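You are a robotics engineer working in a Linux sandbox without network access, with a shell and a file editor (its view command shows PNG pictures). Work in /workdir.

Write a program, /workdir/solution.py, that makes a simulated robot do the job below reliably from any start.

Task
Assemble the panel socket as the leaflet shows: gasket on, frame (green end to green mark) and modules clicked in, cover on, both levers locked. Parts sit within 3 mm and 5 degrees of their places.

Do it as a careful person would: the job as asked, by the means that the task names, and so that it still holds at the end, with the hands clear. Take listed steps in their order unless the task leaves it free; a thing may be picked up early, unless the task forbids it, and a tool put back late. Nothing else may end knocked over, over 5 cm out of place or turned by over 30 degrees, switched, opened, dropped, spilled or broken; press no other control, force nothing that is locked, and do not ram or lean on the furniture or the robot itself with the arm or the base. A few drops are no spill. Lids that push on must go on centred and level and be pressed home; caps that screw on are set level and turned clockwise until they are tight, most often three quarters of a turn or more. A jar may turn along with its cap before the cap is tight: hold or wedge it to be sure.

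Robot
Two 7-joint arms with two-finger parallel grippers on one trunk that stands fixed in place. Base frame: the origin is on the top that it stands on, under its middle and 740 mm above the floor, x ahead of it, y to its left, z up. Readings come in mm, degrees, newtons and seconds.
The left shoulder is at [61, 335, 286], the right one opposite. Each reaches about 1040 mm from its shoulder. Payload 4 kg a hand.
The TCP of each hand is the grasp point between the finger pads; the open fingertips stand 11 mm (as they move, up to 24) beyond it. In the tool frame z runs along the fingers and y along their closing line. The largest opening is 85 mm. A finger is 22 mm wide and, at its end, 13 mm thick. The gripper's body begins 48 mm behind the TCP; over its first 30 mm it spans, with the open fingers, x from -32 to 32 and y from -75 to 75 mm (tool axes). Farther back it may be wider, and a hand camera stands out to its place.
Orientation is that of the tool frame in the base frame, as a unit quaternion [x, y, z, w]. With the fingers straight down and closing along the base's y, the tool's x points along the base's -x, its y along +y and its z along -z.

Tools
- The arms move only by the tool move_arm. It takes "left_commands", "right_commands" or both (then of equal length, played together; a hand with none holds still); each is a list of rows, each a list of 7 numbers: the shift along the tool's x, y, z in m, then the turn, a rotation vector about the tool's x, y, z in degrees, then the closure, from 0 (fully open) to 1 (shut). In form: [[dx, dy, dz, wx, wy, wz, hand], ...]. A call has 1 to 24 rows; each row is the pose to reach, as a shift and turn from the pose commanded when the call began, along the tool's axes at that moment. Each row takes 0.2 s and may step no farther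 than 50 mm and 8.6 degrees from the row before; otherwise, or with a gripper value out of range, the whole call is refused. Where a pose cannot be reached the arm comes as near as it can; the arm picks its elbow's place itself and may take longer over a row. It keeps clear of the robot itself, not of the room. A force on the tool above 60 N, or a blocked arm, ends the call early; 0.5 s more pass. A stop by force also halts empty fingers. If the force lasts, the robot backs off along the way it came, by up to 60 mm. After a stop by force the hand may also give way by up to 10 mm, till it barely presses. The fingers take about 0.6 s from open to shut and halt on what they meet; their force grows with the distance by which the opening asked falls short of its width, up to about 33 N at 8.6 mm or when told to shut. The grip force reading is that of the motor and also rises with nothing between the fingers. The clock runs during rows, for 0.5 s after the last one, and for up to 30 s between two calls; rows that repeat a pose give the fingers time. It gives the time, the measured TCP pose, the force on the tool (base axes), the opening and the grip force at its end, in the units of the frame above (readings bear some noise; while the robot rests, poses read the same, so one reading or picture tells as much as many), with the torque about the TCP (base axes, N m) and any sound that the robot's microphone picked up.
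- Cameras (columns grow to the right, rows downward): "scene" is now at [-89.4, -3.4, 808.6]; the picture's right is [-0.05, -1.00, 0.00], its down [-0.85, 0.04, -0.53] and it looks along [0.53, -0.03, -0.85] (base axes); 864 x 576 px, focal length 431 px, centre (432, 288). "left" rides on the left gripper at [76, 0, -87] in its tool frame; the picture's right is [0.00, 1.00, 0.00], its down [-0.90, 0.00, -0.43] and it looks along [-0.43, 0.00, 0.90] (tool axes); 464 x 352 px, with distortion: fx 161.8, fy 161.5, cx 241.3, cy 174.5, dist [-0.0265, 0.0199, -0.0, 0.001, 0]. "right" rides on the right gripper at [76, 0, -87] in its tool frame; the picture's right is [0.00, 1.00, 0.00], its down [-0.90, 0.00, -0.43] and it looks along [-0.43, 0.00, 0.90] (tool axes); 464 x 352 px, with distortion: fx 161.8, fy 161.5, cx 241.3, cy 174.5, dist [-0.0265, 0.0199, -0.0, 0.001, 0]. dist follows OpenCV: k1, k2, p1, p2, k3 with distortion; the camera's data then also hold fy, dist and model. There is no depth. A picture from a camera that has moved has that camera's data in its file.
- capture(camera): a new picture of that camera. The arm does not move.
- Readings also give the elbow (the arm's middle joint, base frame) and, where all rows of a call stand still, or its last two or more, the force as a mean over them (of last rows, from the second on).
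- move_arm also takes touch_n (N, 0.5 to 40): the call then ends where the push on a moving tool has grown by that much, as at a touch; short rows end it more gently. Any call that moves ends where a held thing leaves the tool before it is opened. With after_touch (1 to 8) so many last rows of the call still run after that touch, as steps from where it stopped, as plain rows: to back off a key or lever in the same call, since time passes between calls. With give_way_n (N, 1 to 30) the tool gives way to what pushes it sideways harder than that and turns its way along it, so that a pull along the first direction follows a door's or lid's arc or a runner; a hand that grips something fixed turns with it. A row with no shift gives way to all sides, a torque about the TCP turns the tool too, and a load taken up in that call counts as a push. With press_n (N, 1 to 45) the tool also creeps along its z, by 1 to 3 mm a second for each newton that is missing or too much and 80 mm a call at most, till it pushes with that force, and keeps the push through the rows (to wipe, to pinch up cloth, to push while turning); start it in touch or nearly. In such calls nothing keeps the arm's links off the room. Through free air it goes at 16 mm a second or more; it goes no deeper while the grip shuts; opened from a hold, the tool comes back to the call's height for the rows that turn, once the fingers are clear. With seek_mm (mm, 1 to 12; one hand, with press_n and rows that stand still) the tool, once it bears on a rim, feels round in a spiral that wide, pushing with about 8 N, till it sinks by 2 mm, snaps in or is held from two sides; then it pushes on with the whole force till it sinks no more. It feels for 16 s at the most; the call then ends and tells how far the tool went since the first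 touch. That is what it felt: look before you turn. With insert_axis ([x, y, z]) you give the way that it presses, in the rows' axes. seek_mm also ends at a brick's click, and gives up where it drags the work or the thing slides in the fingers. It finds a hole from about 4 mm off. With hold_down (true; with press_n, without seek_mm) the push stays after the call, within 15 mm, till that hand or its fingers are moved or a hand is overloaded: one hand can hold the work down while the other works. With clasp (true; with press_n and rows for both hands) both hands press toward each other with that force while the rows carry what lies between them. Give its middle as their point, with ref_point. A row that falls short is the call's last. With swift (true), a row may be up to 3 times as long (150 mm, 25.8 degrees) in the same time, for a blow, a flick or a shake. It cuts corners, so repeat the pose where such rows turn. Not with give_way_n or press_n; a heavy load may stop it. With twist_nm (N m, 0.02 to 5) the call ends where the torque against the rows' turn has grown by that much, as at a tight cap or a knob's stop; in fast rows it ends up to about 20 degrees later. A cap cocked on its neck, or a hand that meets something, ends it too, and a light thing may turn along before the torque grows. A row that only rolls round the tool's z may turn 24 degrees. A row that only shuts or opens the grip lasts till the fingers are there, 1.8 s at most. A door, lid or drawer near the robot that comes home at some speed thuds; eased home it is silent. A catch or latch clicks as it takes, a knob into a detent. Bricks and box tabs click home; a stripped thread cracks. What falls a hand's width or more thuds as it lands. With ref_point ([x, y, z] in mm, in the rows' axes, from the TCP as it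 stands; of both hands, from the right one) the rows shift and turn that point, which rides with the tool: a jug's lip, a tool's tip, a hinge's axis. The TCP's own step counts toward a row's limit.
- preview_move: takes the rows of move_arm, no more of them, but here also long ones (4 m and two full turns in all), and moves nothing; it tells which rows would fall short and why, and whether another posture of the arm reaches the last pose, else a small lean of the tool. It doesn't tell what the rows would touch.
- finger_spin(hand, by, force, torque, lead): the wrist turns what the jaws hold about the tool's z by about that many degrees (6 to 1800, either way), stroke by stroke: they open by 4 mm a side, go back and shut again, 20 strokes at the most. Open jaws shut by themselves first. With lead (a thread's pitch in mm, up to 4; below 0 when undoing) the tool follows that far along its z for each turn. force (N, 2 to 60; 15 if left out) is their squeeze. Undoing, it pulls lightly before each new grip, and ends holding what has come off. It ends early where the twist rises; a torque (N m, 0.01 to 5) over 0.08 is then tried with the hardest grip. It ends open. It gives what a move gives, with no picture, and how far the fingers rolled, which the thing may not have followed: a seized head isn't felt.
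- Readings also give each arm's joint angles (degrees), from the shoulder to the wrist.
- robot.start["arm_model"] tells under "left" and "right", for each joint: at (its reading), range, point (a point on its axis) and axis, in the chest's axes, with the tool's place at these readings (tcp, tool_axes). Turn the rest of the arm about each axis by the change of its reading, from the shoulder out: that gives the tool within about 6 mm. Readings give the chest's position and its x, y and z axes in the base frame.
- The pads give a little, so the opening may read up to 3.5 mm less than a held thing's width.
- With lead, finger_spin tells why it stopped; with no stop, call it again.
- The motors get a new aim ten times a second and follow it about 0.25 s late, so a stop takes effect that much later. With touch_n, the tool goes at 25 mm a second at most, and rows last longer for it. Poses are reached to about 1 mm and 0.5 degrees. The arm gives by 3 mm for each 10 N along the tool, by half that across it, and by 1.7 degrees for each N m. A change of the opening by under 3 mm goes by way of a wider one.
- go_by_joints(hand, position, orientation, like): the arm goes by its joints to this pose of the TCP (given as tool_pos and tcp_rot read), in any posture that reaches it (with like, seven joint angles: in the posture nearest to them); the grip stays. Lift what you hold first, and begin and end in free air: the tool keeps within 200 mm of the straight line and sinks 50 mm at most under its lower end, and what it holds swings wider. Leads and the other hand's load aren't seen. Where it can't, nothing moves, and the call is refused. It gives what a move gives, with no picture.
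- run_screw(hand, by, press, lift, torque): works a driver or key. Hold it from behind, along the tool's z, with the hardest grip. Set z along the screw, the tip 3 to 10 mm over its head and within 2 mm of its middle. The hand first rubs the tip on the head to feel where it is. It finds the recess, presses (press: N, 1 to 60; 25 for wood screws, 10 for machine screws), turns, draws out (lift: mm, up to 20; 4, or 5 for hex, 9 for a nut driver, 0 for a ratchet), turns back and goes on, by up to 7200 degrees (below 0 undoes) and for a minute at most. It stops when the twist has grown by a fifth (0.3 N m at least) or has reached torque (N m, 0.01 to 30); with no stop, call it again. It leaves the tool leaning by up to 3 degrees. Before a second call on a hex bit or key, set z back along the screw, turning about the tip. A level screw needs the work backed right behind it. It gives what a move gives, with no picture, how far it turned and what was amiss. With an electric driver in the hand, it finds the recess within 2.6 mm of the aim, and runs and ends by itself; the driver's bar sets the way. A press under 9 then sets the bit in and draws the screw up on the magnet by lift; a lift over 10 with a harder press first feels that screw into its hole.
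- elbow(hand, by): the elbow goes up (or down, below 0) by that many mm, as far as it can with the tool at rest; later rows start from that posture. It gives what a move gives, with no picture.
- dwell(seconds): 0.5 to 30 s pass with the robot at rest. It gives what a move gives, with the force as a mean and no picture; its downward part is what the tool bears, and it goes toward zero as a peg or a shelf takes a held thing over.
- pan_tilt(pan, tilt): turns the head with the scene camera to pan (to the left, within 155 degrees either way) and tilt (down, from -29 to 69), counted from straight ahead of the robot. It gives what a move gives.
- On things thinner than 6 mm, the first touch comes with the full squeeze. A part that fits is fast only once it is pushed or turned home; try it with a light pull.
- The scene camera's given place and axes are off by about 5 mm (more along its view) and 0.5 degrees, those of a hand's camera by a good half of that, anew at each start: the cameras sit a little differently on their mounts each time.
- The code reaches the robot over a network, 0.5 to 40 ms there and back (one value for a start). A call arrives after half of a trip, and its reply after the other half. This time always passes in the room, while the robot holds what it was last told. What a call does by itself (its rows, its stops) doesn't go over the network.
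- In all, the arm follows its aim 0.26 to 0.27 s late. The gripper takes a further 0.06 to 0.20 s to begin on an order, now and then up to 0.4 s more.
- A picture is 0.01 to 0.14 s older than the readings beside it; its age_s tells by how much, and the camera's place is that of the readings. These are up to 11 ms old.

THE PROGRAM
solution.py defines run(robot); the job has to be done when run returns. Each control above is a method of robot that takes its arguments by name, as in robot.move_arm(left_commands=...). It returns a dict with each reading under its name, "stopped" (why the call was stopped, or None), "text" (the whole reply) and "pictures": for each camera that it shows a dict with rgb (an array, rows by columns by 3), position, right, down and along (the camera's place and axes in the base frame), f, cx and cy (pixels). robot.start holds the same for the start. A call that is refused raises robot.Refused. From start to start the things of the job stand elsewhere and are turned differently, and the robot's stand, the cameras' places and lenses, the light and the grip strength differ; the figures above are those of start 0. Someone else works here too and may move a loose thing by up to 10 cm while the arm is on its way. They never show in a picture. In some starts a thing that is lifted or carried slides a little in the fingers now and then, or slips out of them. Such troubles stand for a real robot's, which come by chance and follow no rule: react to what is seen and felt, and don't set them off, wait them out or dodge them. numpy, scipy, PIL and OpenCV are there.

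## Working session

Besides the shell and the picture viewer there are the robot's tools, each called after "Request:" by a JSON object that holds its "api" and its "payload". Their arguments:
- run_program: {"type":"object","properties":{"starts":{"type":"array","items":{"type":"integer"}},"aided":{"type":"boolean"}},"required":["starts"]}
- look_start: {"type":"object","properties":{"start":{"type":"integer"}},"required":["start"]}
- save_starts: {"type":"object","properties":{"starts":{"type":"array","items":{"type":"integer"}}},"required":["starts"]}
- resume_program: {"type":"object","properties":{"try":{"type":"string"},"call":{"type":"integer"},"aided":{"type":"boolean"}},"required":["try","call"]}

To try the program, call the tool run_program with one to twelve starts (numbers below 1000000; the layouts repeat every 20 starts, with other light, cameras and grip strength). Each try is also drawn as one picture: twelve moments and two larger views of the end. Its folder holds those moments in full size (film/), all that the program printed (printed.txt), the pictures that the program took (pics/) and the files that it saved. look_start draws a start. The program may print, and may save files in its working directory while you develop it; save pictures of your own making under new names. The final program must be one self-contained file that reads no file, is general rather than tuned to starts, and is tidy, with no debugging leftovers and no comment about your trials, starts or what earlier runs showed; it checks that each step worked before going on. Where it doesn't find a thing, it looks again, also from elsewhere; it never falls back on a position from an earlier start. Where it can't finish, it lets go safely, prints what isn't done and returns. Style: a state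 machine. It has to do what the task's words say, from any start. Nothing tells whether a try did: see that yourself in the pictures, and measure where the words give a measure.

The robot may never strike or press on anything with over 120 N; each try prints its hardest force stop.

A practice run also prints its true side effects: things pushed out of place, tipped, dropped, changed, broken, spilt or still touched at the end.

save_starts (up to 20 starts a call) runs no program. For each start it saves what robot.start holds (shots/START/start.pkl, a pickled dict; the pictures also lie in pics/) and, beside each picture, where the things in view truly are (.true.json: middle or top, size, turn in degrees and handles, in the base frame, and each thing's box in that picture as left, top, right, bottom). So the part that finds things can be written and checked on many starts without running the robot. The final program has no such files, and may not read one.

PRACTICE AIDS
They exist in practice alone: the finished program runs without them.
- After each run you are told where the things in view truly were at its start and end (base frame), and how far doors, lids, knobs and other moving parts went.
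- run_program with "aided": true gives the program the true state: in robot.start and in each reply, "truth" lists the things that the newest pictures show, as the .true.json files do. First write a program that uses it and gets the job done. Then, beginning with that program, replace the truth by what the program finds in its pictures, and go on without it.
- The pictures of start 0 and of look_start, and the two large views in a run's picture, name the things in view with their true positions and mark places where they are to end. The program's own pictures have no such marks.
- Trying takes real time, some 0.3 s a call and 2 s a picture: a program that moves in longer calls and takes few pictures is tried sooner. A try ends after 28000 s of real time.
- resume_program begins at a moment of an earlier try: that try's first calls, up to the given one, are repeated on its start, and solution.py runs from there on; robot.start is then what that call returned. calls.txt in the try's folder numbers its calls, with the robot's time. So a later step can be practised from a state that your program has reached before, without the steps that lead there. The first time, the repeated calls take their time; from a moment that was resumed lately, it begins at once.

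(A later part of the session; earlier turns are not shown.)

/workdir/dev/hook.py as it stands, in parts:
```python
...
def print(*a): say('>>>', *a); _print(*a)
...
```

Request:
{"api": "run_program", "payload": {"starts": [148,149,150,151,152,153,154,155]}}

```text
start 148: the program ran to its end; ended at 770 s after 547 calls; force stops 0; side effects: none; picture: runs/049_start148/film.png
truly, at the start (base frame, mm): gasket middle [467.0, 130.0, 17.0], turned 117.0 degrees; socket cover middle [281.0, 42.0, 27.0], turned -56.0 degrees; module frame middle [432.0, 8.0, 26.0], turned 93.0 degrees; orange power module middle [800.0, -273.0, 17.0], turned 115.0 degrees; white signal module middle [501.0, -110.0, 17.0], turned 36.0 degrees; blue air module middle [483.0, -159.0, 17.0], turned 41.0 degrees; white signal module middle [624.0, 6.0, 17.0], turned -97.0 degrees; purple data module middle [397.0, -138.0, 17.0], turned 29.0 degrees; yellow brake module middle [665.0, -87.0, 17.0], turned -162.0 degrees; leaflet middle [253.0, -249.0, 133.0], turned 136.0 degrees; right locking lever middle [478.0, 16.0, 52.0], turned to 45.0 degrees (shut 0.0, open 45.0); ribbed parts board middle [391.0, 92.0, 7.0], turned 117.0 degrees; left locking lever middle [582.0, -87.0, 52.0], turned to 45.0 degrees (shut 0.0, open 45.0); module stand middle [675.0, -223.0, 6.0], turned 135.0 degrees
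truly, at the end (base frame, mm): gasket middle [531.0, -35.0, 65.0], turned -45.0 degrees; socket cover middle [531.0, -36.0, 88.0], turned 135.0 degrees; module frame middle [529.0, -34.0, 75.0], turned 135.0 degrees; orange power module middle [561.0, -66.0, 84.0], turned 135.0 degrees; white signal module middle [549.0, -54.0, 84.0], turned -45.0 degrees; blue air module middle [537.0, -42.0, 84.0], turned 135.0 degrees; white signal module middle [524.0, -29.0, 84.0], turned -45.0 degrees; purple data module middle [512.0, -17.0, 84.0], turned -44.0 degrees; yellow brake module middle [499.0, -4.0, 84.0], turned -45.0 degrees
truly, parts that move: right locking lever turns from 0 (shut) to 45 (open) degrees: 45 at the start, -0 to 45 on the way, 0 at the end; left locking lever turns from 0 (shut) to 45 (open) degrees: 45 at the start, -0 to 45 on the way, 0 at the end
check: the cover doesn't sit in its place
The socket is assembled.

start 149: the program ran to its end; ended at 1188 s after 770 calls; force stops 0; side effects: none; picture: runs/049_start149/film.png
truly, at the start (base frame, mm): gasket middle [287.0, 188.0, 17.0], turned 135.0 degrees; socket cover middle [113.0, 116.0, 30.0], turned 147.0 degrees; module frame middle [559.0, 55.0, 11.0], turned 134.0 degrees; orange power module middle [560.0, -271.0, 17.0], turned -132.0 degrees; white signal module middle [525.0, -31.0, 17.0], turned -12.0 degrees; blue air module middle [455.0, -181.0, 17.0], turned -64.0 degrees; white signal module middle [326.0, 54.0, 17.0], turned -113.0 degrees; purple data module middle [316.0, -89.0, 17.0], turned 100.0 degrees; yellow brake module middle [412.0, -82.0, 17.0], turned 88.0 degrees; left locking lever middle [511.0, -17.0, 52.0], turned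 to 45.0 degrees (shut 0.0, open 45.0); leaflet middle [228.0, -247.0, 133.0], turned 131.0 degrees; right locking lever middle [408.0, 87.0, 52.0], turned to 45.0 degrees (shut 0.0, open 45.0); module stand middle [605.0, -152.0, 6.0], turned 135.0 degrees; ribbed parts board middle [227.0, 128.0, 7.0], turned 135.0 degrees
truly, at the end (base frame, mm): gasket middle [460.0, 35.0, 65.0], turned 135.0 degrees; socket cover middle [460.0, 36.0, 88.0], turned 135.0 degrees; module frame middle [459.0, 36.0, 75.0], turned 135.0 degrees; orange power module middle [491.0, 4.0, 84.0], turned -44.0 degrees; white signal module middle [453.0, 42.0, 84.0], turned -45.0 degrees; blue air module middle [466.0, 29.0, 84.0], turned -45.0 degrees; white signal module middle [478.0, 17.0, 84.0], turned -45.0 degrees; purple data module middle [441.0, 54.0, 84.0], turned 135.0 degrees; yellow brake module middle [429.0, 67.0, 84.0], turned 135.0 degrees; connector hood middle [494.0, -719.0, 28.0], turned 140.0 degrees
truly, parts that move: left locking lever turns from 0 (shut) to 45 (open) degrees: 45 at the start, -0 to 45 on the way, -0 at the end; right locking lever turns from 0 (shut) to 45 (open) degrees: 45 at the start, -0 to 45 on the way, -0 at the end
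look: the white module is no longer where it was
search: the white module isn't found
search: the white module isn't found
The socket is assembled.

start 150: the program ran to its end; ended at 706 s after 455 calls; force stops 0; side effects: none; picture: runs/049_start150/film.png
truly, at the start (base frame, mm): gasket middle [711.0, 138.0, 17.0], turned 67.0 degrees; socket cover middle [522.0, 90.0, 21.0], turned 176.0 degrees; module frame middle [668.0, 266.0, 14.0], turned -157.0 degrees; orange power module middle [345.0, 39.0, 17.0], turned 108.0 degrees; white signal module middle [292.0, -41.0, 17.0], turned 32.0 degrees; blue air module middle [151.0, 12.0, 17.0], turned 33.0 degrees; white signal module middle [584.0, -66.0, 17.0], turned -86.0 degrees; purple data module middle [373.0, -157.0, 20.0], turned 112.0 degrees; yellow brake module middle [235.0, -304.0, 17.0], turned 41.0 degrees; leaflet middle [317.0, 264.0, 133.0], turned 56.0 degrees; right locking lever middle [511.0, 16.0, 52.0], turned to 45.0 degrees (shut 0.0, open 45.0); left locking lever middle [408.0, -87.0, 52.0], turned to 45.0 degrees (shut 0.0, open 45.0); ribbed parts board middle [632.0, 171.0, 7.0], turned 67.0 degrees; module stand middle [265.0, -168.0, 6.0], turned 45.0 degrees
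truly, at the end (base frame, mm): gasket middle [460.0, -35.0, 65.0], turned 45.0 degrees; socket cover middle [459.0, -35.0, 88.0], turned 45.0 degrees
truly, parts that move: right locking lever turns from 0 (shut) to 45 (open) degrees: 45 at the start, -0 to 45 on the way, 0 at the end; left locking lever turns from 0 (shut) to 45 (open) degrees: 45 at the start, -0 to 45 on the way, -0 at the end
The socket is assembled.

start 151: the program ran to its end; ended at 682 s after 494 calls; force stops 0; side effects: none; picture: runs/049_start151/film.png
truly, at the start (base frame, mm): gasket middle [272.0, 256.0, 17.0], turned 145.0 degrees; socket cover middle [303.0, -8.0, 21.0], turned 81.0 degrees; module frame middle [455.0, 168.0, 18.0], turned -122.0 degrees; orange power module middle [401.0, -108.0, 17.0], turned -23.0 degrees; white signal module middle [585.0, 1.0, 17.0], turned 11.0 degrees; blue air module middle [466.0, -131.0, 17.0], turned 32.0 degrees; white signal module middle [663.0, -56.0, 17.0], turned -31.0 degrees; purple data module middle [502.0, -97.0, 17.0], turned 103.0 degrees; yellow brake module middle [514.0, -313.0, 17.0], turned 86.0 degrees; left locking lever middle [511.0, -17.0, 52.0], turned to 45.0 degrees (shut 0.0, open 45.0); right locking lever middle [408.0, 87.0, 52.0], turned to 45.0 degrees (shut 0.0, open 45.0); leaflet middle [285.0, -306.0, 133.0], turned 133.0 degrees; module stand middle [605.0, -152.0, 6.0], turned 135.0 degrees; ribbed parts board middle [223.0, 186.0, 7.0], turned 145.0 degrees
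truly, at the end (base frame, mm): gasket middle [460.0, 35.0, 65.0], turned 135.0 degrees; socket cover middle [460.0, 35.0, 88.0], turned 135.0 degrees; module frame middle [459.0, 36.0, 75.0], turned 135.0 degrees; orange power module middle [491.0, 4.0, 84.0], turned -45.0 degrees; white signal module middle [453.0, 42.0, 84.0], turned 135.0 degrees; blue air module middle [466.0, 29.0, 84.0], turned 135.0 degrees; purple data module middle [441.0, 54.0, 84.0], turned 135.0 degrees; yellow brake module middle [428.0, 66.0, 84.0], turned 134.0 degrees; connector hood middle [494.0, -719.0, 28.0], turned 140.0 degrees
truly, parts that move: left locking lever turns from 0 (shut) to 45 (open) degrees: 45 at the start, -0 to 45 on the way, 0 at the end; right locking lever turns from 0 (shut) to 45 (open) degrees: 45 at the start, -0 to 45 on the way, -0 at the end
The socket is assembled.

start 152: the program ran to its end; ended at 697 s after 472 calls; force stops 0; side effects: none; picture: runs/049_start152/film.png
truly, at the start (base frame, mm): gasket middle [720.0, 114.0, 17.0], turned 39.0 degrees; socket cover middle [640.0, 339.0, 23.0], turned 15.0 degrees; module frame middle [668.0, 181.0, 25.0], turned 39.0 degrees; orange power module middle [259.0, -25.0, 17.0], turned -64.0 degrees; white signal module middle [466.0, 189.0, 17.0], turned 128.0 degrees; blue air module middle [396.0, -225.0, 17.0], turned -148.0 degrees; white signal module middle [231.0, -87.0, 17.0], turned -164.0 degrees; purple data module middle [416.0, -32.0, 17.0], turned -126.0 degrees; yellow brake module middle [489.0, 111.0, 17.0], turned 177.0 degrees; left locking lever middle [478.0, -17.0, 52.0], turned to 45.0 degrees (shut 0.0, open 45.0); leaflet middle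 [319.0, 321.0, 133.0], turned 50.0 degrees; right locking lever middle [582.0, 87.0, 52.0], turned to 45.0 degrees (shut 0.0, open 45.0); module stand middle [343.0, -110.0, 6.0], turned 45.0 degrees; ribbed parts board middle [667.0, 180.0, 7.0], turned 39.0 degrees
truly, at the end (base frame, mm): socket cover middle [531.0, 36.0, 88.0], turned 45.0 degrees
truly, parts that move: left locking lever turns from 0 (shut) to 45 (open) degrees: 45 at the start, -0 to 45 on the way, 0 at the end; right locking lever turns from 0 (shut) to 45 (open) degrees: 45 at the start, -0 to 45 on the way, -0 at the end
grasp: the cover isn't under the hand
The socket is assembled.

start 153: the program ran to its end; ended at 709 s after 496 calls; force stops 0; side effects: none; picture: runs/049_start153/film.png
truly, at the start (base frame, mm): gasket middle [388.0, 202.0, 17.0], turned 127.0 degrees; socket cover middle [439.0, -69.0, 28.0], turned -75.0 degrees; module frame middle [257.0, 169.0, 21.0], turned -142.0 degrees; orange power module middle [524.0, -197.0, 17.0], turned -45.0 degrees; white signal module middle [424.0, 60.0, 17.0], turned -80.0 degrees; blue air module middle [657.0, -13.0, 17.0], turned -147.0 degrees; white signal module middle [743.0, -335.0, 17.0], turned 31.0 degrees; purple data module middle [584.0, -150.0, 17.0], turned -167.0 degrees; yellow brake module middle [622.0, -355.0, 17.0], turned -33.0 degrees; right locking lever middle [478.0, 16.0, 52.0], turned to 44.2 degrees (shut 0.0, open 45.0); leaflet middle [338.0, -293.0, 133.0], turned 143.0 degrees; ribbed parts board middle [320.0, 151.0, 7.0], turned 127.0 degrees; left locking lever middle [582.0, -87.0, 52.0], turned to 45.0 degrees (shut 0.0, open 45.0); module stand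 middle [675.0, -223.0, 6.0], turned 135.0 degrees
truly, at the end (base frame, mm): gasket middle [530.0, -36.0, 65.0], turned -45.0 degrees; socket cover middle [530.0, -35.0, 88.0], turned -45.0 degrees; module frame middle [529.0, -34.0, 75.0], turned 135.0 degrees; orange power module middle [561.0, -66.0, 84.0], turned -45.0 degrees; blue air module middle [537.0, -42.0, 84.0], turned 135.0 degrees; white signal module middle [524.0, -29.0, 84.0], turned -45.0 degrees; purple data module middle [512.0, -17.0, 84.0], turned -45.0 degrees; yellow brake module middle [499.0, -4.0, 84.0], turned -45.0 degrees
truly, parts that move: right locking lever turns from 0 (shut) to 45 (open) degrees: 44.2 at the start, -0 to 44.5 on the way, -0 at the end; left locking lever turns from 0 (shut) to 45 (open) degrees: 45 at the start, -0 to 45 on the way, 0 at the end
The socket is assembled.

start 154: the program ran to its end; ended at 736 s after 476 calls; force stops 0; side effects: none; picture: runs/049_start154/film.png
truly, at the start (base frame, mm): gasket middle [376.0, 149.0, 17.0], turned 139.0 degrees; socket cover middle [249.0, 78.0, 33.0], turned -82.0 degrees; module frame middle [433.0, -51.0, 18.0], turned -66.0 degrees; orange power module middle [358.0, -123.0, 17.0], turned -144.0 degrees; white signal module middle [496.0, -190.0, 17.0], turned 140.0 degrees; blue air module middle [519.0, -238.0, 17.0], turned -172.0 degrees; white signal module middle [522.0, -139.0, 17.0], turned 104.0 degrees; purple data module middle [603.0, -108.0, 17.0], turned -80.0 degrees; yellow brake module middle [578.0, -159.0, 17.0], turned -143.0 degrees; leaflet middle [219.0, -209.0, 133.0], turned 130.0 degrees; right locking lever middle [478.0, 16.0, 52.0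], turned to 45.0 degrees (shut 0.0, open 45.0); left locking lever middle [582.0, -87.0, 52.0], turned to 45.0 degrees (shut 0.0, open 45.0); ribbed parts board middle [320.0, 85.0, 7.0], turned 139.0 degrees; module stand middle [675.0, -223.0, 6.0], turned 135.0 degrees
truly, at the end (base frame, mm): gasket middle [531.0, -35.0, 65.0], turned 135.0 degrees; socket cover middle [530.0, -35.0, 88.0], turned 135.0 degrees; module frame middle [529.0, -34.0, 75.0], turned 135.0 degrees; orange power module middle [561.0, -67.0, 84.0], turned -45.0 degrees; white signal module middle [524.0, -29.0, 84.0], turned 135.0 degrees; blue air module middle [537.0, -42.0, 84.0], turned 135.0 degrees; white signal module middle [549.0, -54.0, 84.0], turned 135.0 degrees; purple data module middle [512.0, -17.0, 84.0], turned 134.0 degrees; yellow brake module middle [499.0, -4.0, 84.0], turned -45.0 degrees
truly, parts that move: right locking lever turns from 0 (shut) to 45 (open) degrees: 45 at the start, -0 to 45 on the way, 0 at the end; left locking lever turns from 0 (shut) to 45 (open) degrees: 45 at the start, -0 to 45 on the way, 0 at the end
The socket is assembled.

start 155: the program ran to its end; ended at 805 s after 562 calls; force stops 0; side effects: none; picture: runs/049_start155/film.png
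truly, at the start (base frame, mm): gasket middle [334.0, 163.0, 17.0], turned 143.0 degrees; socket cover middle [276.0, -1.0, 33.0], turned -31.0 degrees; module frame middle [187.0, 110.0, 15.0], turned -108.0 degrees; orange power module middle [805.0, -190.0, 17.0], turned 105.0 degrees; white signal module middle [405.0, -32.0, 17.0], turned 51.0 degrees; blue air module middle [616.0, -181.0, 7.0], turned 97.0 degrees; white signal module middle [552.0, -196.0, 17.0], turned -39.0 degrees; purple data module middle [625.0, -109.0, 17.0], turned -31.0 degrees; yellow brake module middle [502.0, -180.0, 17.0], turned -117.0 degrees; right locking lever middle [478.0, 16.0, 52.0], turned to 45.0 degrees (shut 0.0, open 45.0); left locking lever middle [582.0, -87.0, 52.0], turned to 45.0 degrees (shut 0.0, open 45.0); leaflet middle [243.0, -258.0, 133.0], turned 132.0 degrees; ribbed parts board middle [283.0, 95.0, 7.0], turned 143.0 degrees; module stand middle [667.0, -258.0, 6.0], turned 116.0 degrees
truly, at the end (base frame, mm): gasket middle [530.0, -35.0, 65.0], turned -45.0 degrees; socket cover middle [530.0, -35.0, 88.0], turned -45.0 degrees; module frame middle [529.0, -34.0, 75.0], turned 135.0 degrees; orange power module middle [562.0, -66.0, 84.0], turned 135.0 degrees; white signal module middle [524.0, -29.0, 84.0], turned 135.0 degrees; blue air module middle [537.0, -42.0, 84.0], turned -45.0 degrees; white signal module middle [549.0, -54.0, 84.0], turned -45.0 degrees; purple data module middle [512.0, -17.0, 84.0], turned -45.0 degrees; yellow brake module middle [499.0, -4.0, 84.0], turned -45.0 degrees
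truly, parts that move: right locking lever turns from 0 (shut) to 45 (open) degrees: 45 at the start, -0 to 45 on the way, -0 at the end; left locking lever turns from 0 (shut) to 45 (open) degrees: 45 at the start, -0 to 45 on the way, -0 at the end
The socket is assembled.
```

```bash
cd /workdir && cmp solution.py runs/047_start140/solution.py && echo same && wc -l solution.py && ls runs | tail -20 && cat dev/ver.py
```

```text
same
2143 solution.py
045_start122
046_start122
047_start140
047_start141
047_start142
047_start143
047_start144
047_start145
047_start146
047_start147
048_start106
048_start144
049_start148
049_start149
049_start150
049_start151
049_start152
049_start153
049_start154
049_start155
"""montage: for each run, top views of the socket rectified from the last pictures in which it shows without cover"""
import sys, glob, json, os, re, numpy as np, cv2
def proj(d, P):
    L = (P - d['position']) @ np.array([d['right'], d['down'], d['along']]).T
    x, y = L[..., 0] / L[..., 2], L[..., 1] / L[..., 2]
    k1, k2, p1, p2, k3 = d.get('dist', [0] * 5); r2 = x * x + y * y; s = 1 + r2 * (k1 + r2 * k2)
    return np.stack([x * s * d['f'] + d['cx'], y * s * d.get('fy', d['f']) + d['cy']], -1), L[..., 2]
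rows = []
for arg in sys.argv[2:]:
    run, x, y, yaw = arg.split(':'); c = np.array([float(x), float(y), 98.]); a = np.radians(float(yaw))
    u, v = np.meshgrid(np.linspace(-100, 100, 260), np.linspace(65, -65, 170))
    P = c + u[..., None] * [np.cos(a), np.sin(a), 0] + v[..., None] * [-np.sin(a), np.cos(a), 0]
    tiles = []
    for f in sorted(glob.glob(f'runs/{run}/pics/*.json'), key=lambda f: -int(os.path.basename(f).split('_')[0])):
        d = json.load(open(f)); d = d.get('camera_data', d)
        if 'scene' in f or 'position' not in d: continue
        px, z = proj(d, P); img = cv2.imread(f[:-4] + 'png')
        core = px[60:110, 60:200]
        if z.min() < 30 or z.mean() > 330 or core.min() < 0 or core[..., 0].max() > 464 or core[..., 1].max() > 352: continue
        t = cv2.remap(img, px.astype(np.float32), None, cv2.INTER_CUBIC)
        hsv = cv2.cvtColor(t[60:110, 60:200], cv2.COLOR_BGR2HSV)
        col = (hsv[..., 1] > 90).mean()
        if tiles and col < 0.2: continue
        cv2.putText(t, run[4:] + ' ' + os.path.basename(f)[:3], (2, 12), 0, .45, (0, 0, 255)); tiles.append(t)
        if len(tiles) == 5: break
    tiles += [np.zeros_like(tiles[0])] * (5 - len(tiles)); rows.append(np.hstack(tiles))
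cv2.imwrite(sys.argv[1], np.vstack(rows))
```

```bash
cd /workdir && python3 dev/ver.py /tmp/v.png 047_start140:460:-35:45 047_start141:530:36:45 047_start143:460:35:135 047_start144:389:35:135 049_start150:460:-35:45 049_start152:530:36:45; ls runs/047_start140; for r in 049_start148 049_start149 047_start146 049_start151 049_start153; do echo == $r; cat runs/$r/printed.txt | head -40; done
```

```text
calls.txt
film
film.png
pics
printed.txt
solution.py
== 049_start148
check: the cover doesn't sit in its place
The socket is assembled.
== 049_start149
look: the white module is no longer where it was
search: the white module isn't found
search: the white module isn't found
The socket is assembled.
== 047_start146
The socket is assembled.
== 049_start151
The socket is assembled.
== 049_start153
The socket is assembled.
```

View /tmp/v.png

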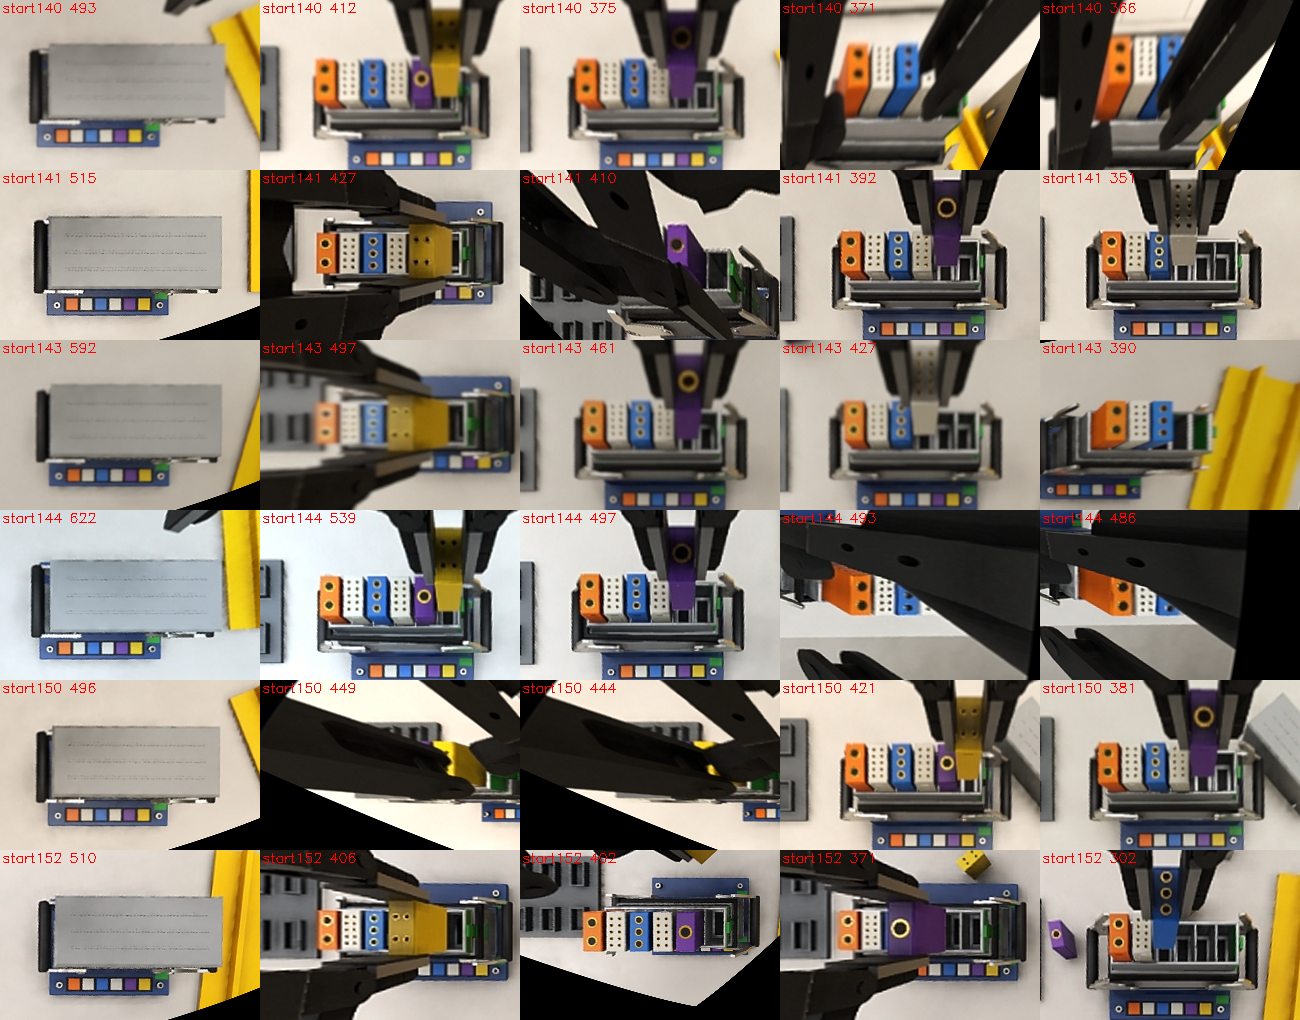

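```bash
cd /workdir && tail -130 runs/049_start148/calls.txt | cut -c1-170; grep -n "doesn't sit in its place" solution.py
```

```text
418 576.1 s dwell
419 576.1 s capture
420 577.5 s preview_move
421 579.8 s move_arm
422 580.8 s dwell
423 580.8 s capture
424 583.2 s move_arm
425 584.1 s move_arm
426 585.2 s move_arm
427 588.2 s move_arm
428 589.2 s dwell
429 589.2 s capture
430 589.3 s preview_move
431 594.3 s move_arm
432 595.3 s dwell
433 595.3 s capture
434 597.0 s move_arm
435 598.0 s move_arm
436 598.9 s move_arm
437 599.8 s move_arm
438 601.9 s move_arm
439 602.9 s move_arm
440 604.2 s move_arm
441 604.2 s preview_move
442 606.3 s move_arm
443 608.7 s move_arm
444 611.2 s move_arm
445 611.9 s move_arm
446 612.3 s preview_move
447 615.6 s move_arm
448 616.6 s dwell
449 616.6 s capture
450 617.0 s preview_move
451 619.1 s move_arm
452 620.1 s dwell
453 620.1 s capture
454 625.4 s preview_move
455 628.4 s move_arm
456 629.4 s dwell
457 629.4 s capture
458 632.4 s move_arm
459 633.3 s move_arm
460 635.0 s move_arm
461 637.9 s move_arm
462 638.9 s dwell
463 638.9 s capture
464 639.4 s preview_move
465 644.7 s move_arm
466 646.6 s move_arm
467 647.6 s dwell
468 647.6 s capture
469 650.4 s move_arm
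470 652.7 s move_arm
471 654.0 s move_arm
472 655.1 s move_arm
473 656.7 s move_arm
474 656.7 s preview_move
475 659.0 s move_arm
476 661.1 s move_arm
477 662.9 s move_arm
478 663.6 s move_arm
479 663.8 s preview_move
480 666.5 s move_arm
481 667.5 s dwell
482 667.5 s capture
483 667.8 s preview_move
484 671.0 s move_arm
485 672.0 s dwell
486 672.0 s capture
487 673.0 s dwell
488 673.9 s move_arm
489 674.2 s preview_move
490 679.7 s move_arm
491 680.8 s move_arm
492 681.8 s move_arm
493 684.6 s go_by_joints
494 685.0 s preview_move
495 690.3 s move_arm
496 691.2 s move_arm
497 692.2 s dwell
498 692.2 s capture
499 692.5 s preview_move
500 694.6 s move_arm
501 695.5 s move_arm
502 696.5 s dwell
503 696.5 s capture
504 699.7 s preview_move
505 702.5 s move_arm
506 704.8 s move_arm
507 706.3 s move_arm
508 707.0 s move_arm
509 707.2 s preview_move
510 710.0 s move_arm
511 710.9 s move_arm
512 711.9 s dwell
513 711.9 s capture
514 712.1 s preview_move
515 714.1 s move_arm
516 715.0 s move_arm
517 716.0 s dwell
518 716.0 s capture
519 716.0 s preview_move
520 719.0 s move_arm
521 719.9 s move_arm
522 724.2 s move_arm
523 725.9 s move_arm
524 730.4 s move_arm
525 731.7 s move_arm
526 732.6 s move_arm
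527 732.8 s preview_move
528 737.3 s move_arm
529 738.3 s dwell
530 738.3 s capture
531 738.4 s preview_move
532 742.1 s move_arm
533 746.5 s move_arm
534 748.1 s move_arm
535 752.6 s move_arm
536 754.4 s move_arm
537 755.3 s move_arm
538 755.4 s preview_move
539 759.1 s move_arm
540 760.1 s move_arm
541 761.1 s dwell
542 761.1 s capture
543 761.3 s preview_move
544 766.6 s move_arm
545 767.5 s move_arm
546 768.5 s move_arm
547 770.2 s go_by_joints
2056:            raise Trouble(f"the {part.kind.name} doesn't sit in its place")
```

View /workdir/runs/049_start149/film.png

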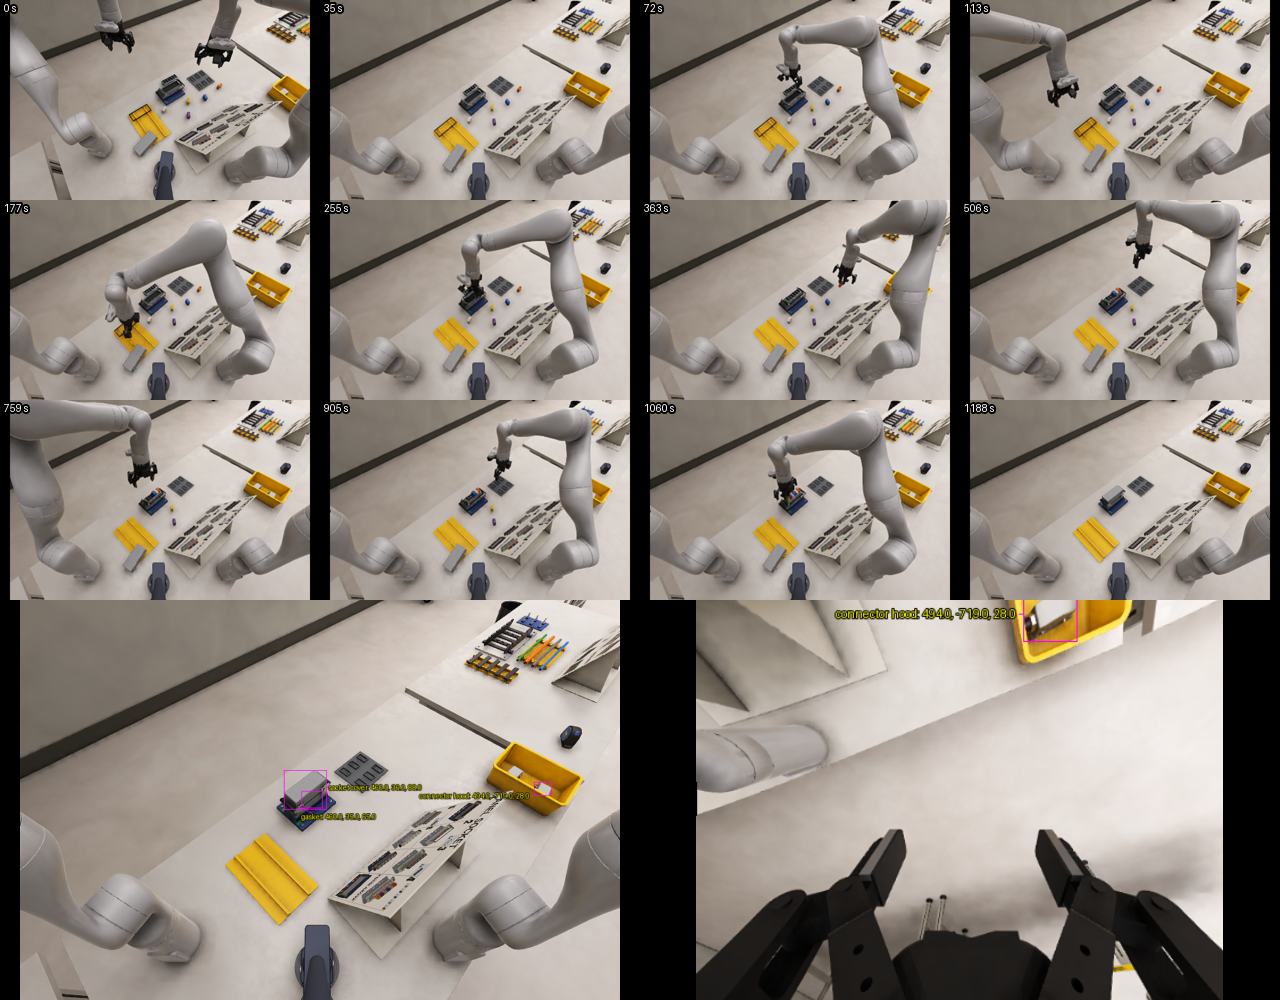

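```bash
cd /workdir && awk '$2>490 && $2<900' runs/049_start149/calls.txt | grep -E "capture|pan_tilt|go_by" | tr '\n' ';'; echo; ls runs/049_start149/film; ls runs/049_start149/pics | grep scene | grep png | tr '\n' ' '; sed -n 1905,2143p solution.py
```

```text
359 500.6 s go_by_joints;363 507.1 s capture;367 511.5 s capture;371 515.8 s capture;375 521.0 s capture;379 527.5 s capture;383 560.8 s capture;387 566.0 s capture;392 571.9 s capture;399 585.1 s go_by_joints;404 591.8 s capture;409 596.5 s capture;414 602.0 s capture;419 606.8 s capture;424 612.3 s capture;429 618.4 s capture;434 654.5 s capture;438 659.7 s capture;443 665.8 s capture;447 671.0 s capture;451 675.3 s capture;456 685.6 s go_by_joints;462 694.4 s capture;467 703.6 s go_by_joints;474 716.9 s capture;479 722.4 s capture;483 727.5 s capture;490 747.7 s go_by_joints;494 754.2 s capture;498 758.5 s capture;502 765.1 s capture;506 769.4 s capture;511 778.9 s go_by_joints;515 784.9 s capture;519 819.0 s capture;524 827.4 s go_by_joints;531 838.6 s capture;536 842.8 s capture;540 849.5 s capture;545 855.6 s capture;549 860.7 s capture;553 867.0 s capture;557 870.4 s capture;562 880.3 s go_by_joints;567 889.9 s capture;571 897.1 s capture;
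00_0s.png
01_35s.png
02_72s.png
03_113s.png
04_177s.png
05_255s.png
06_363s.png
07_506s.png
08_759s.png
09_905s.png
10_1060s.png
11_1188s.png
000_scene.png 011_scene.png         self.moves += 1
        if self.moves < MOST_MOVES and self.take_up(moving_plans(part, cell, self.socket), OVER_SPOT):
            self.after_grasp = State.SET_DOWN
            return State.GRASP
        neighbours = [thing for thing in self.loose_parts() if thing is not part and thing.body.gap(part.body) < 60]
        if self.moves < MOST_MOVES and neighbours and due:
            self.part = min(neighbours, key=lambda thing: thing.body.gap(part.body))
            return State.LOOK
        raise Trouble(f"there is no way to take the {part.kind.name}")

    def take_up(self, plans, height):
        """Brings a hand over the part for the first plan that has a way on, to that height over its goal."""
        for self.plan in plans[:MOST_PLANS]:
            arm, grasp = self.plan.arm, self.plan.grasp
            over, tool = self.plan.way_in(self.part)
            goal = self.plan.goal @ grasp.tool
            way_on = self.cell.when_lifted(self.part, arm, tool, grasp.width).route(shift(0, 0, height) @ goal, 0)
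            if way_on:
                self.cell.use(arm)
                if self.cell.go(over, self.plan.pick.opening, [tool, *way_on[::len(way_on) // 9 + 1], goal]):
                    return True
        return False

    def grasp(self):
        cell, arm, part, plan = self.cell, self.arm, self.part, self.plan
        view, others = arm.picture(), cell.bodies(part)
        if view.shows(part.swatches, others).mean() > 0.3:
            fit = fit_shape(part.kind.shape, part.pose, [view], LEVEL, others)
            if fit.support < 0.3 or np.linalg.norm(Thing(part.kind, fit.pose).middle - part.middle) > 6:
                raise Trouble(f"the {part.kind.name} isn't under the hand")
            spread = FREE / 8 if angle_between(part.pose, levelled(part.kind.shape, part.pose)) > 1 else LEVEL
            part.pose = fit_shape(part.kind.shape, fit.pose, [view, *self.views], spread, others).pose
        tool = plan.way_in(part)[-1]
        cell.tried.append(tool)
        if not arm.move(tool, step=5, hold=1, touch_n=10) and distance(arm.pose, tool) > 2.5:
            raise Trouble("the fingers met something beside the part")
        arm.settle(tool, min(0.9, plan.grasp.depth / 8))
        miss = (inverse(arm.pose) @ tool)[:3, 3] * [1, 0, 1]
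        arm.move(opening=0)
        if not self.holds():
            raise Trouble(f"the fingers didn't close on the {part.kind.name}")
        cell.things.remove(part)
        cell.held = Thing(part.kind, shift(miss) @ inverse(plan.grasp.tool))
        freed = shift(plan.pick.slide + 2 * Z) @ arm.aim
        if not arm.move(shift(2 * Z) @ arm.aim, freed, shift(LIFT * Z) @ freed, step=10, touch_n=20) and self.holds():
            arm.move(tool, step=5, touch_n=10)
            self.let_go()
            raise Trouble(f"the {part.kind.name} didn't come free")
        self.inspect()
        return self.after_grasp

    def holds(self):
        return max(self.plan.grasp.least_width - 5, 1) < self.arm.width < self.plan.grasp.width + 2.5

    def inspect(self):
        """Measures how the part sits in the fingers, where it may have slid."""
        view, held = self.arm.picture(), self.cell.held
        if not self.holds():
            raise Trouble(f"the {held.kind.name} has left the fingers")
        tips = fingertip_reach(self.arm.width) * Z

        def fit_from(sag, tilt):
            pose = shift(0, 0, -sag) @ view.tool @ turn_about(tips, tilt * Y) @ held.pose
            return fit_shape(held.kind.shape, pose, [view], IN_HAND, axes=view.tool[:3, :3])

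        fit = fit_from(0, 0)
        if not held.kind.is_module:  # too little of a module shows between the fingers to tell how far it hangs out
            sags = np.arange(0, max(self.plan.grasp.depth - 4, 7), 3)
            slid = max((fit_from(sag, tilt) for sag in sags for tilt in (0, -8, 8)), key=lambda fit: fit.support)
            fit = slid if slid.support > fit.support + 0.12 else fit
        if fit.support > 0.35:
            held.pose = inverse(view.tool) @ fit.pose

    # -------------------------------------------------------------------- putting it

    def tool_for(self, pose, height=0.0):
        """The tool's pose that brings the held part this high over a pose."""
        return shift(0, 0, height) @ pose @ inverse(self.cell.held.pose)

    def height_over(self, pose):
        return (self.arm.pose @ self.cell.held.pose)[2, 3] - pose[2, 3]

    def carry(self, pose, height):
        if not self.cell.go(self.tool_for(pose, height), 0):
            raise Trouble(f"there is no way on with the {self.cell.held.kind.name}")

    def let_go(self):
        """Opens the fingers a little and draws them back; the part stays where it is."""
        cell, arm = self.cell, self.arm
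        self.part = Thing(cell.held.kind, arm.pose @ cell.held.pose)
        arm.move(opening=self.plan.grasp.width + RELEASE_MARGIN)
        cell.things.append(self.part)
        cell.held = None
        arm.move(arm.aim @ shift(0, 0, -self.plan.grasp.depth - 20), step=10)

    def lower(self, seat, height):
        """Lowers the held part to that height over its seat, or till it bears on something."""
        for _ in range(4):
            rest = self.height_over(seat) - height
            if rest < 0.8 or self.arm.force[2] > 6:
                return
            if not self.arm.move(shift(0, 0, -max(rest, 1.5)) @ self.arm.aim, step=1.5, hold=2, touch_n=10):
                return

    def insert(self):
        arm, step = self.arm, self.step
        seat = shift(0, 0, -step.release) @ self.plan.goal
        self.carry(seat, step.clear)
        arm.heard_snap = False
        for _ in range(2):
            self.inspect()
            if arm.move(self.tool_for(seat, step.clear), self.tool_for(seat, step.entry + 3), step=5, touch_n=10):
                arm.settle(self.tool_for(seat, step.entry + 2.5))
                self.lower(seat, step.release)
            if self.holds() and self.height_over(seat) > step.release + 2.5:
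                arm.seek(12)
            if self.holds() and self.height_over(seat) < step.release + 2.5:
                self.let_go()
                return State.PRESS if step.top else State.CHECK
            arm.move(shift(0, 0, step.clear - self.height_over(seat)) @ arm.aim, step=10)
        raise Trouble(f"the {step.kind.name} doesn't go in")

    def press(self):
        """With shut fingers. A part that stands higher than it would in its guide is not pushed."""
        cell, step = self.cell, self.step
        clicked = self.arm.heard_snap
        level = step.seat[2, 3] + step.top + fingertip_reach(0)
        over = cell.reach([(0, arm, at_height(step.seat, level + step.entry + 9) @ turn(yaw * Z) @ DOWN)
                           for arm in cell.arms for yaw in range(0, 360, 90)], 0)
        if over is None:
            raise Trouble(f"the {step.kind.name} can't be reached to be pressed")
        arm = self.arm
        arm.heard_snap, home = clicked, False
        arm.settle(over, 1)
        if arm.move(shift(0, 0, level + step.entry - 6 - arm.pose[2, 3]) @ arm.aim, step=2.5, hold=2, touch_n=4):
            for depth in (6, 10, 13):
                arm.move(at_height(arm.aim, level - depth), step=2.5, hold=2, touch_n=25)
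                home = arm.pose[2, 3] < level + 1.5 and arm.force[2] > 5
                if arm.force[2] > 25 or home and (arm.heard_snap or step.kind is COVER_KIND):
                    break
        arm.move(at_height(arm.aim, over[2, 3]))
        if not home:
            raise Trouble(f"the {step.kind.name} doesn't go home")
        return self.done(step.seat) if step.kind.is_module and arm.heard_snap else State.CHECK

    def check(self):
        part, step = self.part, self.step
        part.pose = min(step.seats(), key=lambda seat: angle_between(seat, part.pose))
        others = [body for body in self.cell.bodies(part) if body.gap(part.body) > -1]
        fit = fit_shape(part.kind.shape, part.pose, self.cell.look_round(part, 150), FREE / 8, others)
        if fit.support < 0.35 or distance(fit.pose, part.pose) > 2.5 or angle_between(fit.pose, part.pose) > 4:
            raise Trouble(f"the {part.kind.name} doesn't sit in its place")
        return self.done(part.pose)

    def done(self, seat):
        self.part.pose, self.part.fitted = seat, True
        self.steps.pop(0)
        self.presses = self.moves = 0
        self.cell.spots.clear()
        return State.CHOOSE

    def set_down(self):
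        arm, goal = self.arm, self.plan.goal
        self.carry(goal, OVER_SPOT)
        self.inspect()
        arm.move(self.tool_for(goal, OVER_SPOT), self.tool_for(goal, 5), step=5, touch_n=10)
        arm.move(shift(0, 0, -12) @ arm.aim, step=1, touch_n=4)
        self.let_go()
        self.cell.spots.append(self.part.middle)
        return State.LOOK if self.part.kind is self.step.kind else State.CHOOSE

    # -------------------------------------------------------------------- the levers

    def lock(self):
        """Takes a lever's bar by its ends and swings it up to its stop."""
        cell = self.cell
        name, yaw = next(iter(self.open_levers.items()))
        end = self.socket.pose @ turn(yaw * Z)
        bars = [apply(turn_about(LEVER_PIVOT, -angle * Y), OPEN_BAR) for angle in np.linspace(0, LEVER_SWING + 3, 10)]
        grips = apply(end @ shift(5, 0, fingertip_reach(LEVER_WIDTH) - 7), bars)
        over = cell.reach([(0, arm, flat(*grips[0] + 85 * Z, yaw_of(end) + half) @ DOWN)
                           for arm in cell.arms for half in (0, 180)], 80)
        if over is None:
            raise Trouble(f"the {name} can't be reached")
        arm = self.arm
        arc = [shift(grip - over[:3, 3]) @ over for grip in grips]
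        if not arm.move(arc[0], step=5, hold=1, touch_n=10):
            raise Trouble(f"the fingers met something beside the {name}")
        arm.move(opening=0)
        if abs(arm.width - LEVER_WIDTH) < 4:
            arm.move(*arc[1:], step=2.5, hold=2, touch_n=35)
        arm.move(opening=76)
        arm.move(at_height(arm.aim, over[2, 3]))
        views = cell.look(apply(end, (55, 0, 80)), 160, fault=lambda eye: abs(apply(inverse(end), eye)[0] - 55) / 8)
        if not views or lever_reach(end, views[0]) > LOCKED_BAR[0] + BAR_RADIUS + 2:
            raise Trouble(f"the {name} isn't locked")
        del self.open_levers[name]
        return State.CHOOSE

    # -------------------------------------------------------------------- trouble, and the end

    def recover(self):
        """Frees the hand. A part that is still held is set down; one that has fallen is searched for."""
        cell, arm = self.cell, self.arm
        arm.rest()
        arm.aim = arm.pose
        if cell.held and not self.holds():
            print(f"recover: the {cell.held.kind.name} has been dropped")
            self.last_seen[cell.held.kind], cell.held = arm.pose[:3, 3], None
        if cell.held:
            if self.after_grasp is State.INSERT and self.find_spot():
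                self.after_grasp = State.SET_DOWN
                return State.SET_DOWN
            arm.move(shift(0, 0, -self.height_over(np.eye(4)) - 40) @ arm.aim, step=3, touch_n=5)
            self.let_go()
        elif arm.opening == 0:
            arm.move(opening=min(arm.width + RELEASE_MARGIN, FULL_OPENING))
        arm.move(at_height(arm.aim, max(arm.aim[2, 3], TALLEST_FALLEN_PART + 30)), step=15)
        cell.park()
        hopeless = self.troubles >= MOST_TROUBLES or sum(arm.bumps for arm in cell.arms) >= MOST_BUMPS
        return State.FINISH if hopeless else self.after_trouble

    def find_spot(self):
        """Changes the plan so that the held part goes to a free spot. Tells whether there is one."""
        cell, arm = self.cell, self.arm
        part = Thing(cell.held.kind, arm.pose @ cell.held.pose)
        goals = holdable(standings(part, cell, self.socket), inverse(cell.held.pose))
        for _, goal in sorted(goals, key=lambda goal: goal[0] + cell.effort(arm, self.tool_for(goal[1]))):
            if arm.strain(self.tool_for(goal)) < 1 and cell.room(self.tool_for(goal, 5), arm.width, cell.bodies()) > 3:
                self.plan.goal = goal
                return True
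        return False

    def finish(self):
        self.cell.park()


def run(robot):
    Assembly(robot).run()
```

```bash
cd /workdir && cat > /tmp/mont.py <<'E'
import sys, glob, cv2, numpy as np
run, out = sys.argv[1:3]; ids = sys.argv[3:]
t=[]
for i in ids:
    f=sorted(glob.glob(f'runs/{run}/pics/{int(i):03d}_*.png'))
    if not f: print('none',i); continue
    im=cv2.resize(cv2.imread(f[0]),(464,352)); cv2.putText(im,f[0].split('/')[-1],(3,15),0,.55,(0,0,255),2); t.append(im)
while len(t)%4: t.append(np.zeros_like(t[0]))
cv2.imwrite(out,np.vstack([np.hstack(t[i:i+4]) for i in range(0,len(t),4)]))
E
ls runs/049_start149/pics | grep png | tr '\n' ' ' | cut -c1-2500; python3 /tmp/mont.py 049_start149 /tmp/a.png 363 367 371 375 379 383 387 392 498 502 506 515 519 531 536 540;  python3 /tmp/mont.py 049_start148 /tmp/b.png 468 482 486 498 503 513 518 542
```

```text
000_left.png 000_right.png 000_scene.png 011_scene.png 018_left.png 024_left.png 034_right.png 040_right.png 046_right.png 052_right.png 057_right.png 063_right.png 076_left.png 082_left.png 087_left.png 093_left.png 099_left.png 103_left.png 109_left.png 115_left.png 126_right.png 130_right.png 136_right.png 142_right.png 147_right.png 152_right.png 158_right.png 163_right.png 169_right.png 174_right.png 180_right.png 184_right.png 190_right.png 195_right.png 200_right.png 216_right.png 221_right.png 226_right.png 231_right.png 235_right.png 242_right.png 246_right.png 266_right.png 270_right.png 276_right.png 281_right.png 285_right.png 291_right.png 295_right.png 312_right.png 316_right.png 320_right.png 326_right.png 330_right.png 346_right.png 350_right.png 354_right.png 360_right.png 365_right.png 387_right.png 392_right.png 404_right.png 408_right.png 412_right.png 416_right.png 420_right.png 425_right.png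 429_right.png 434_right.png 447_right.png 452_right.png 457_right.png 462_right.png 467_right.png 472_right.png 478_right.png 482_right.png 487_right.png 491_right.png 495_right.png 507_left.png 519_right.png 525_right.png 529_right.png 540_left.png 545_left.png 549_left.png 553_left.png 562_right.png 567_right.png 579_left.png 584_left.png 588_left.png 593_left.png 598_left.png 602_left.png 606_left.png 616_right.png 620_right.png 626_right.png 633_right.png 637_right.png 645_right.png 649_right.png 653_right.png 661_right.png 665_right.png 680_right.png 684_right.png 689_right.png 696_right.png 702_right.png 721_right.png 725_right.png 729_right.png 734_right.png 738_right.png 754_right.png 760_right.png 765_right.png 771_right.png 776_right.png 793_right.png 797_right.png 808_right.png 820_right.png 
none 363
none 367
none 371
none 375
none 379
none 383
none 498
none 502
none 506
none 515
none 531
none 536
none 468
none 482
none 486
none 498
none 503
none 513
none 518
```

View /tmp/a.png

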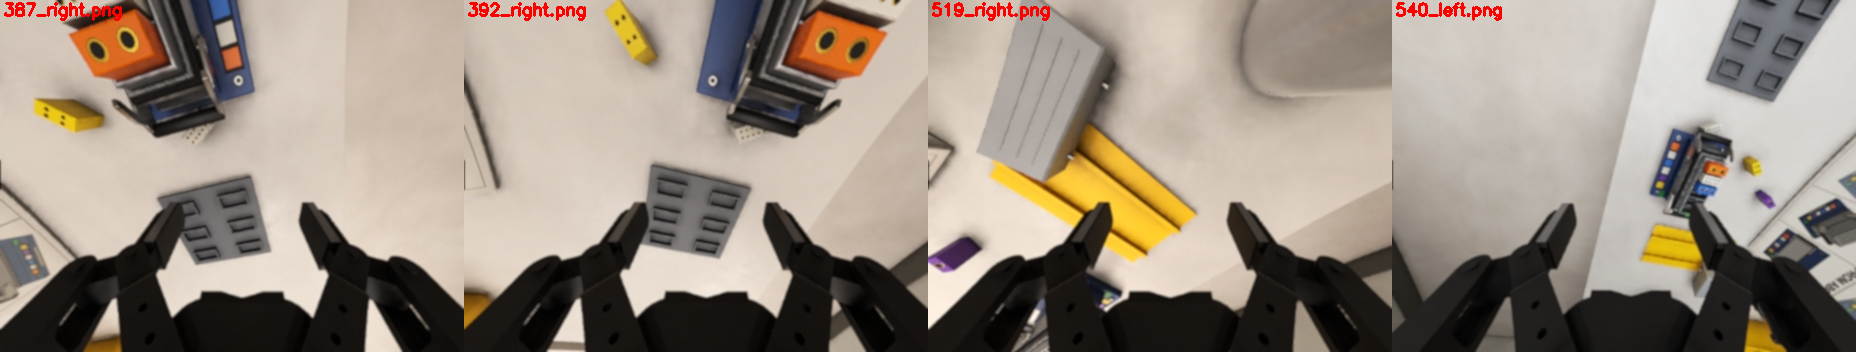

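View /tmp/b.png

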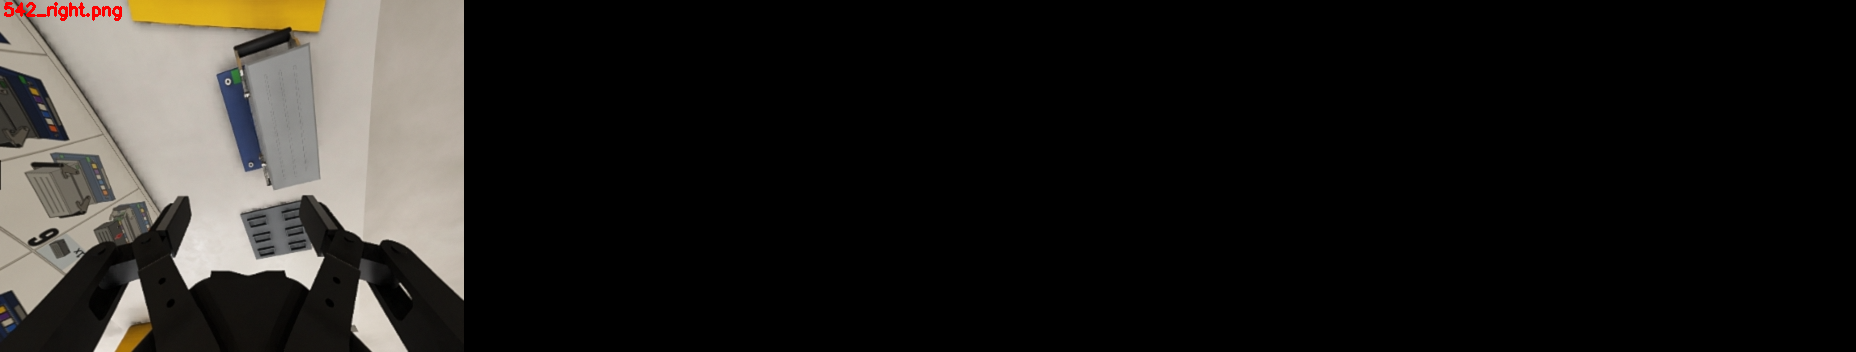

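```bash
cd /workdir && ls runs/049_start148/pics | grep png | tail -16 | tr '\n' ' '; python3 /tmp/mont.py 049_start149 /tmp/a.png 346 350 354 360 365 387 392 404 408 412 416 420 425 429 434 447;  python3 /tmp/mont.py 049_start148 /tmp/b.png $(ls runs/049_start148/pics | grep png | tail -12 | cut -d_ -f1)
```

```text
464_right.png 470_right.png 475_right.png 491_right.png 495_right.png 500_right.png 506_right.png 511_right.png 526_right.png 530_right.png 542_right.png 547_right.png 558_right.png 563_right.png 576_right.png 588_right.png 
```

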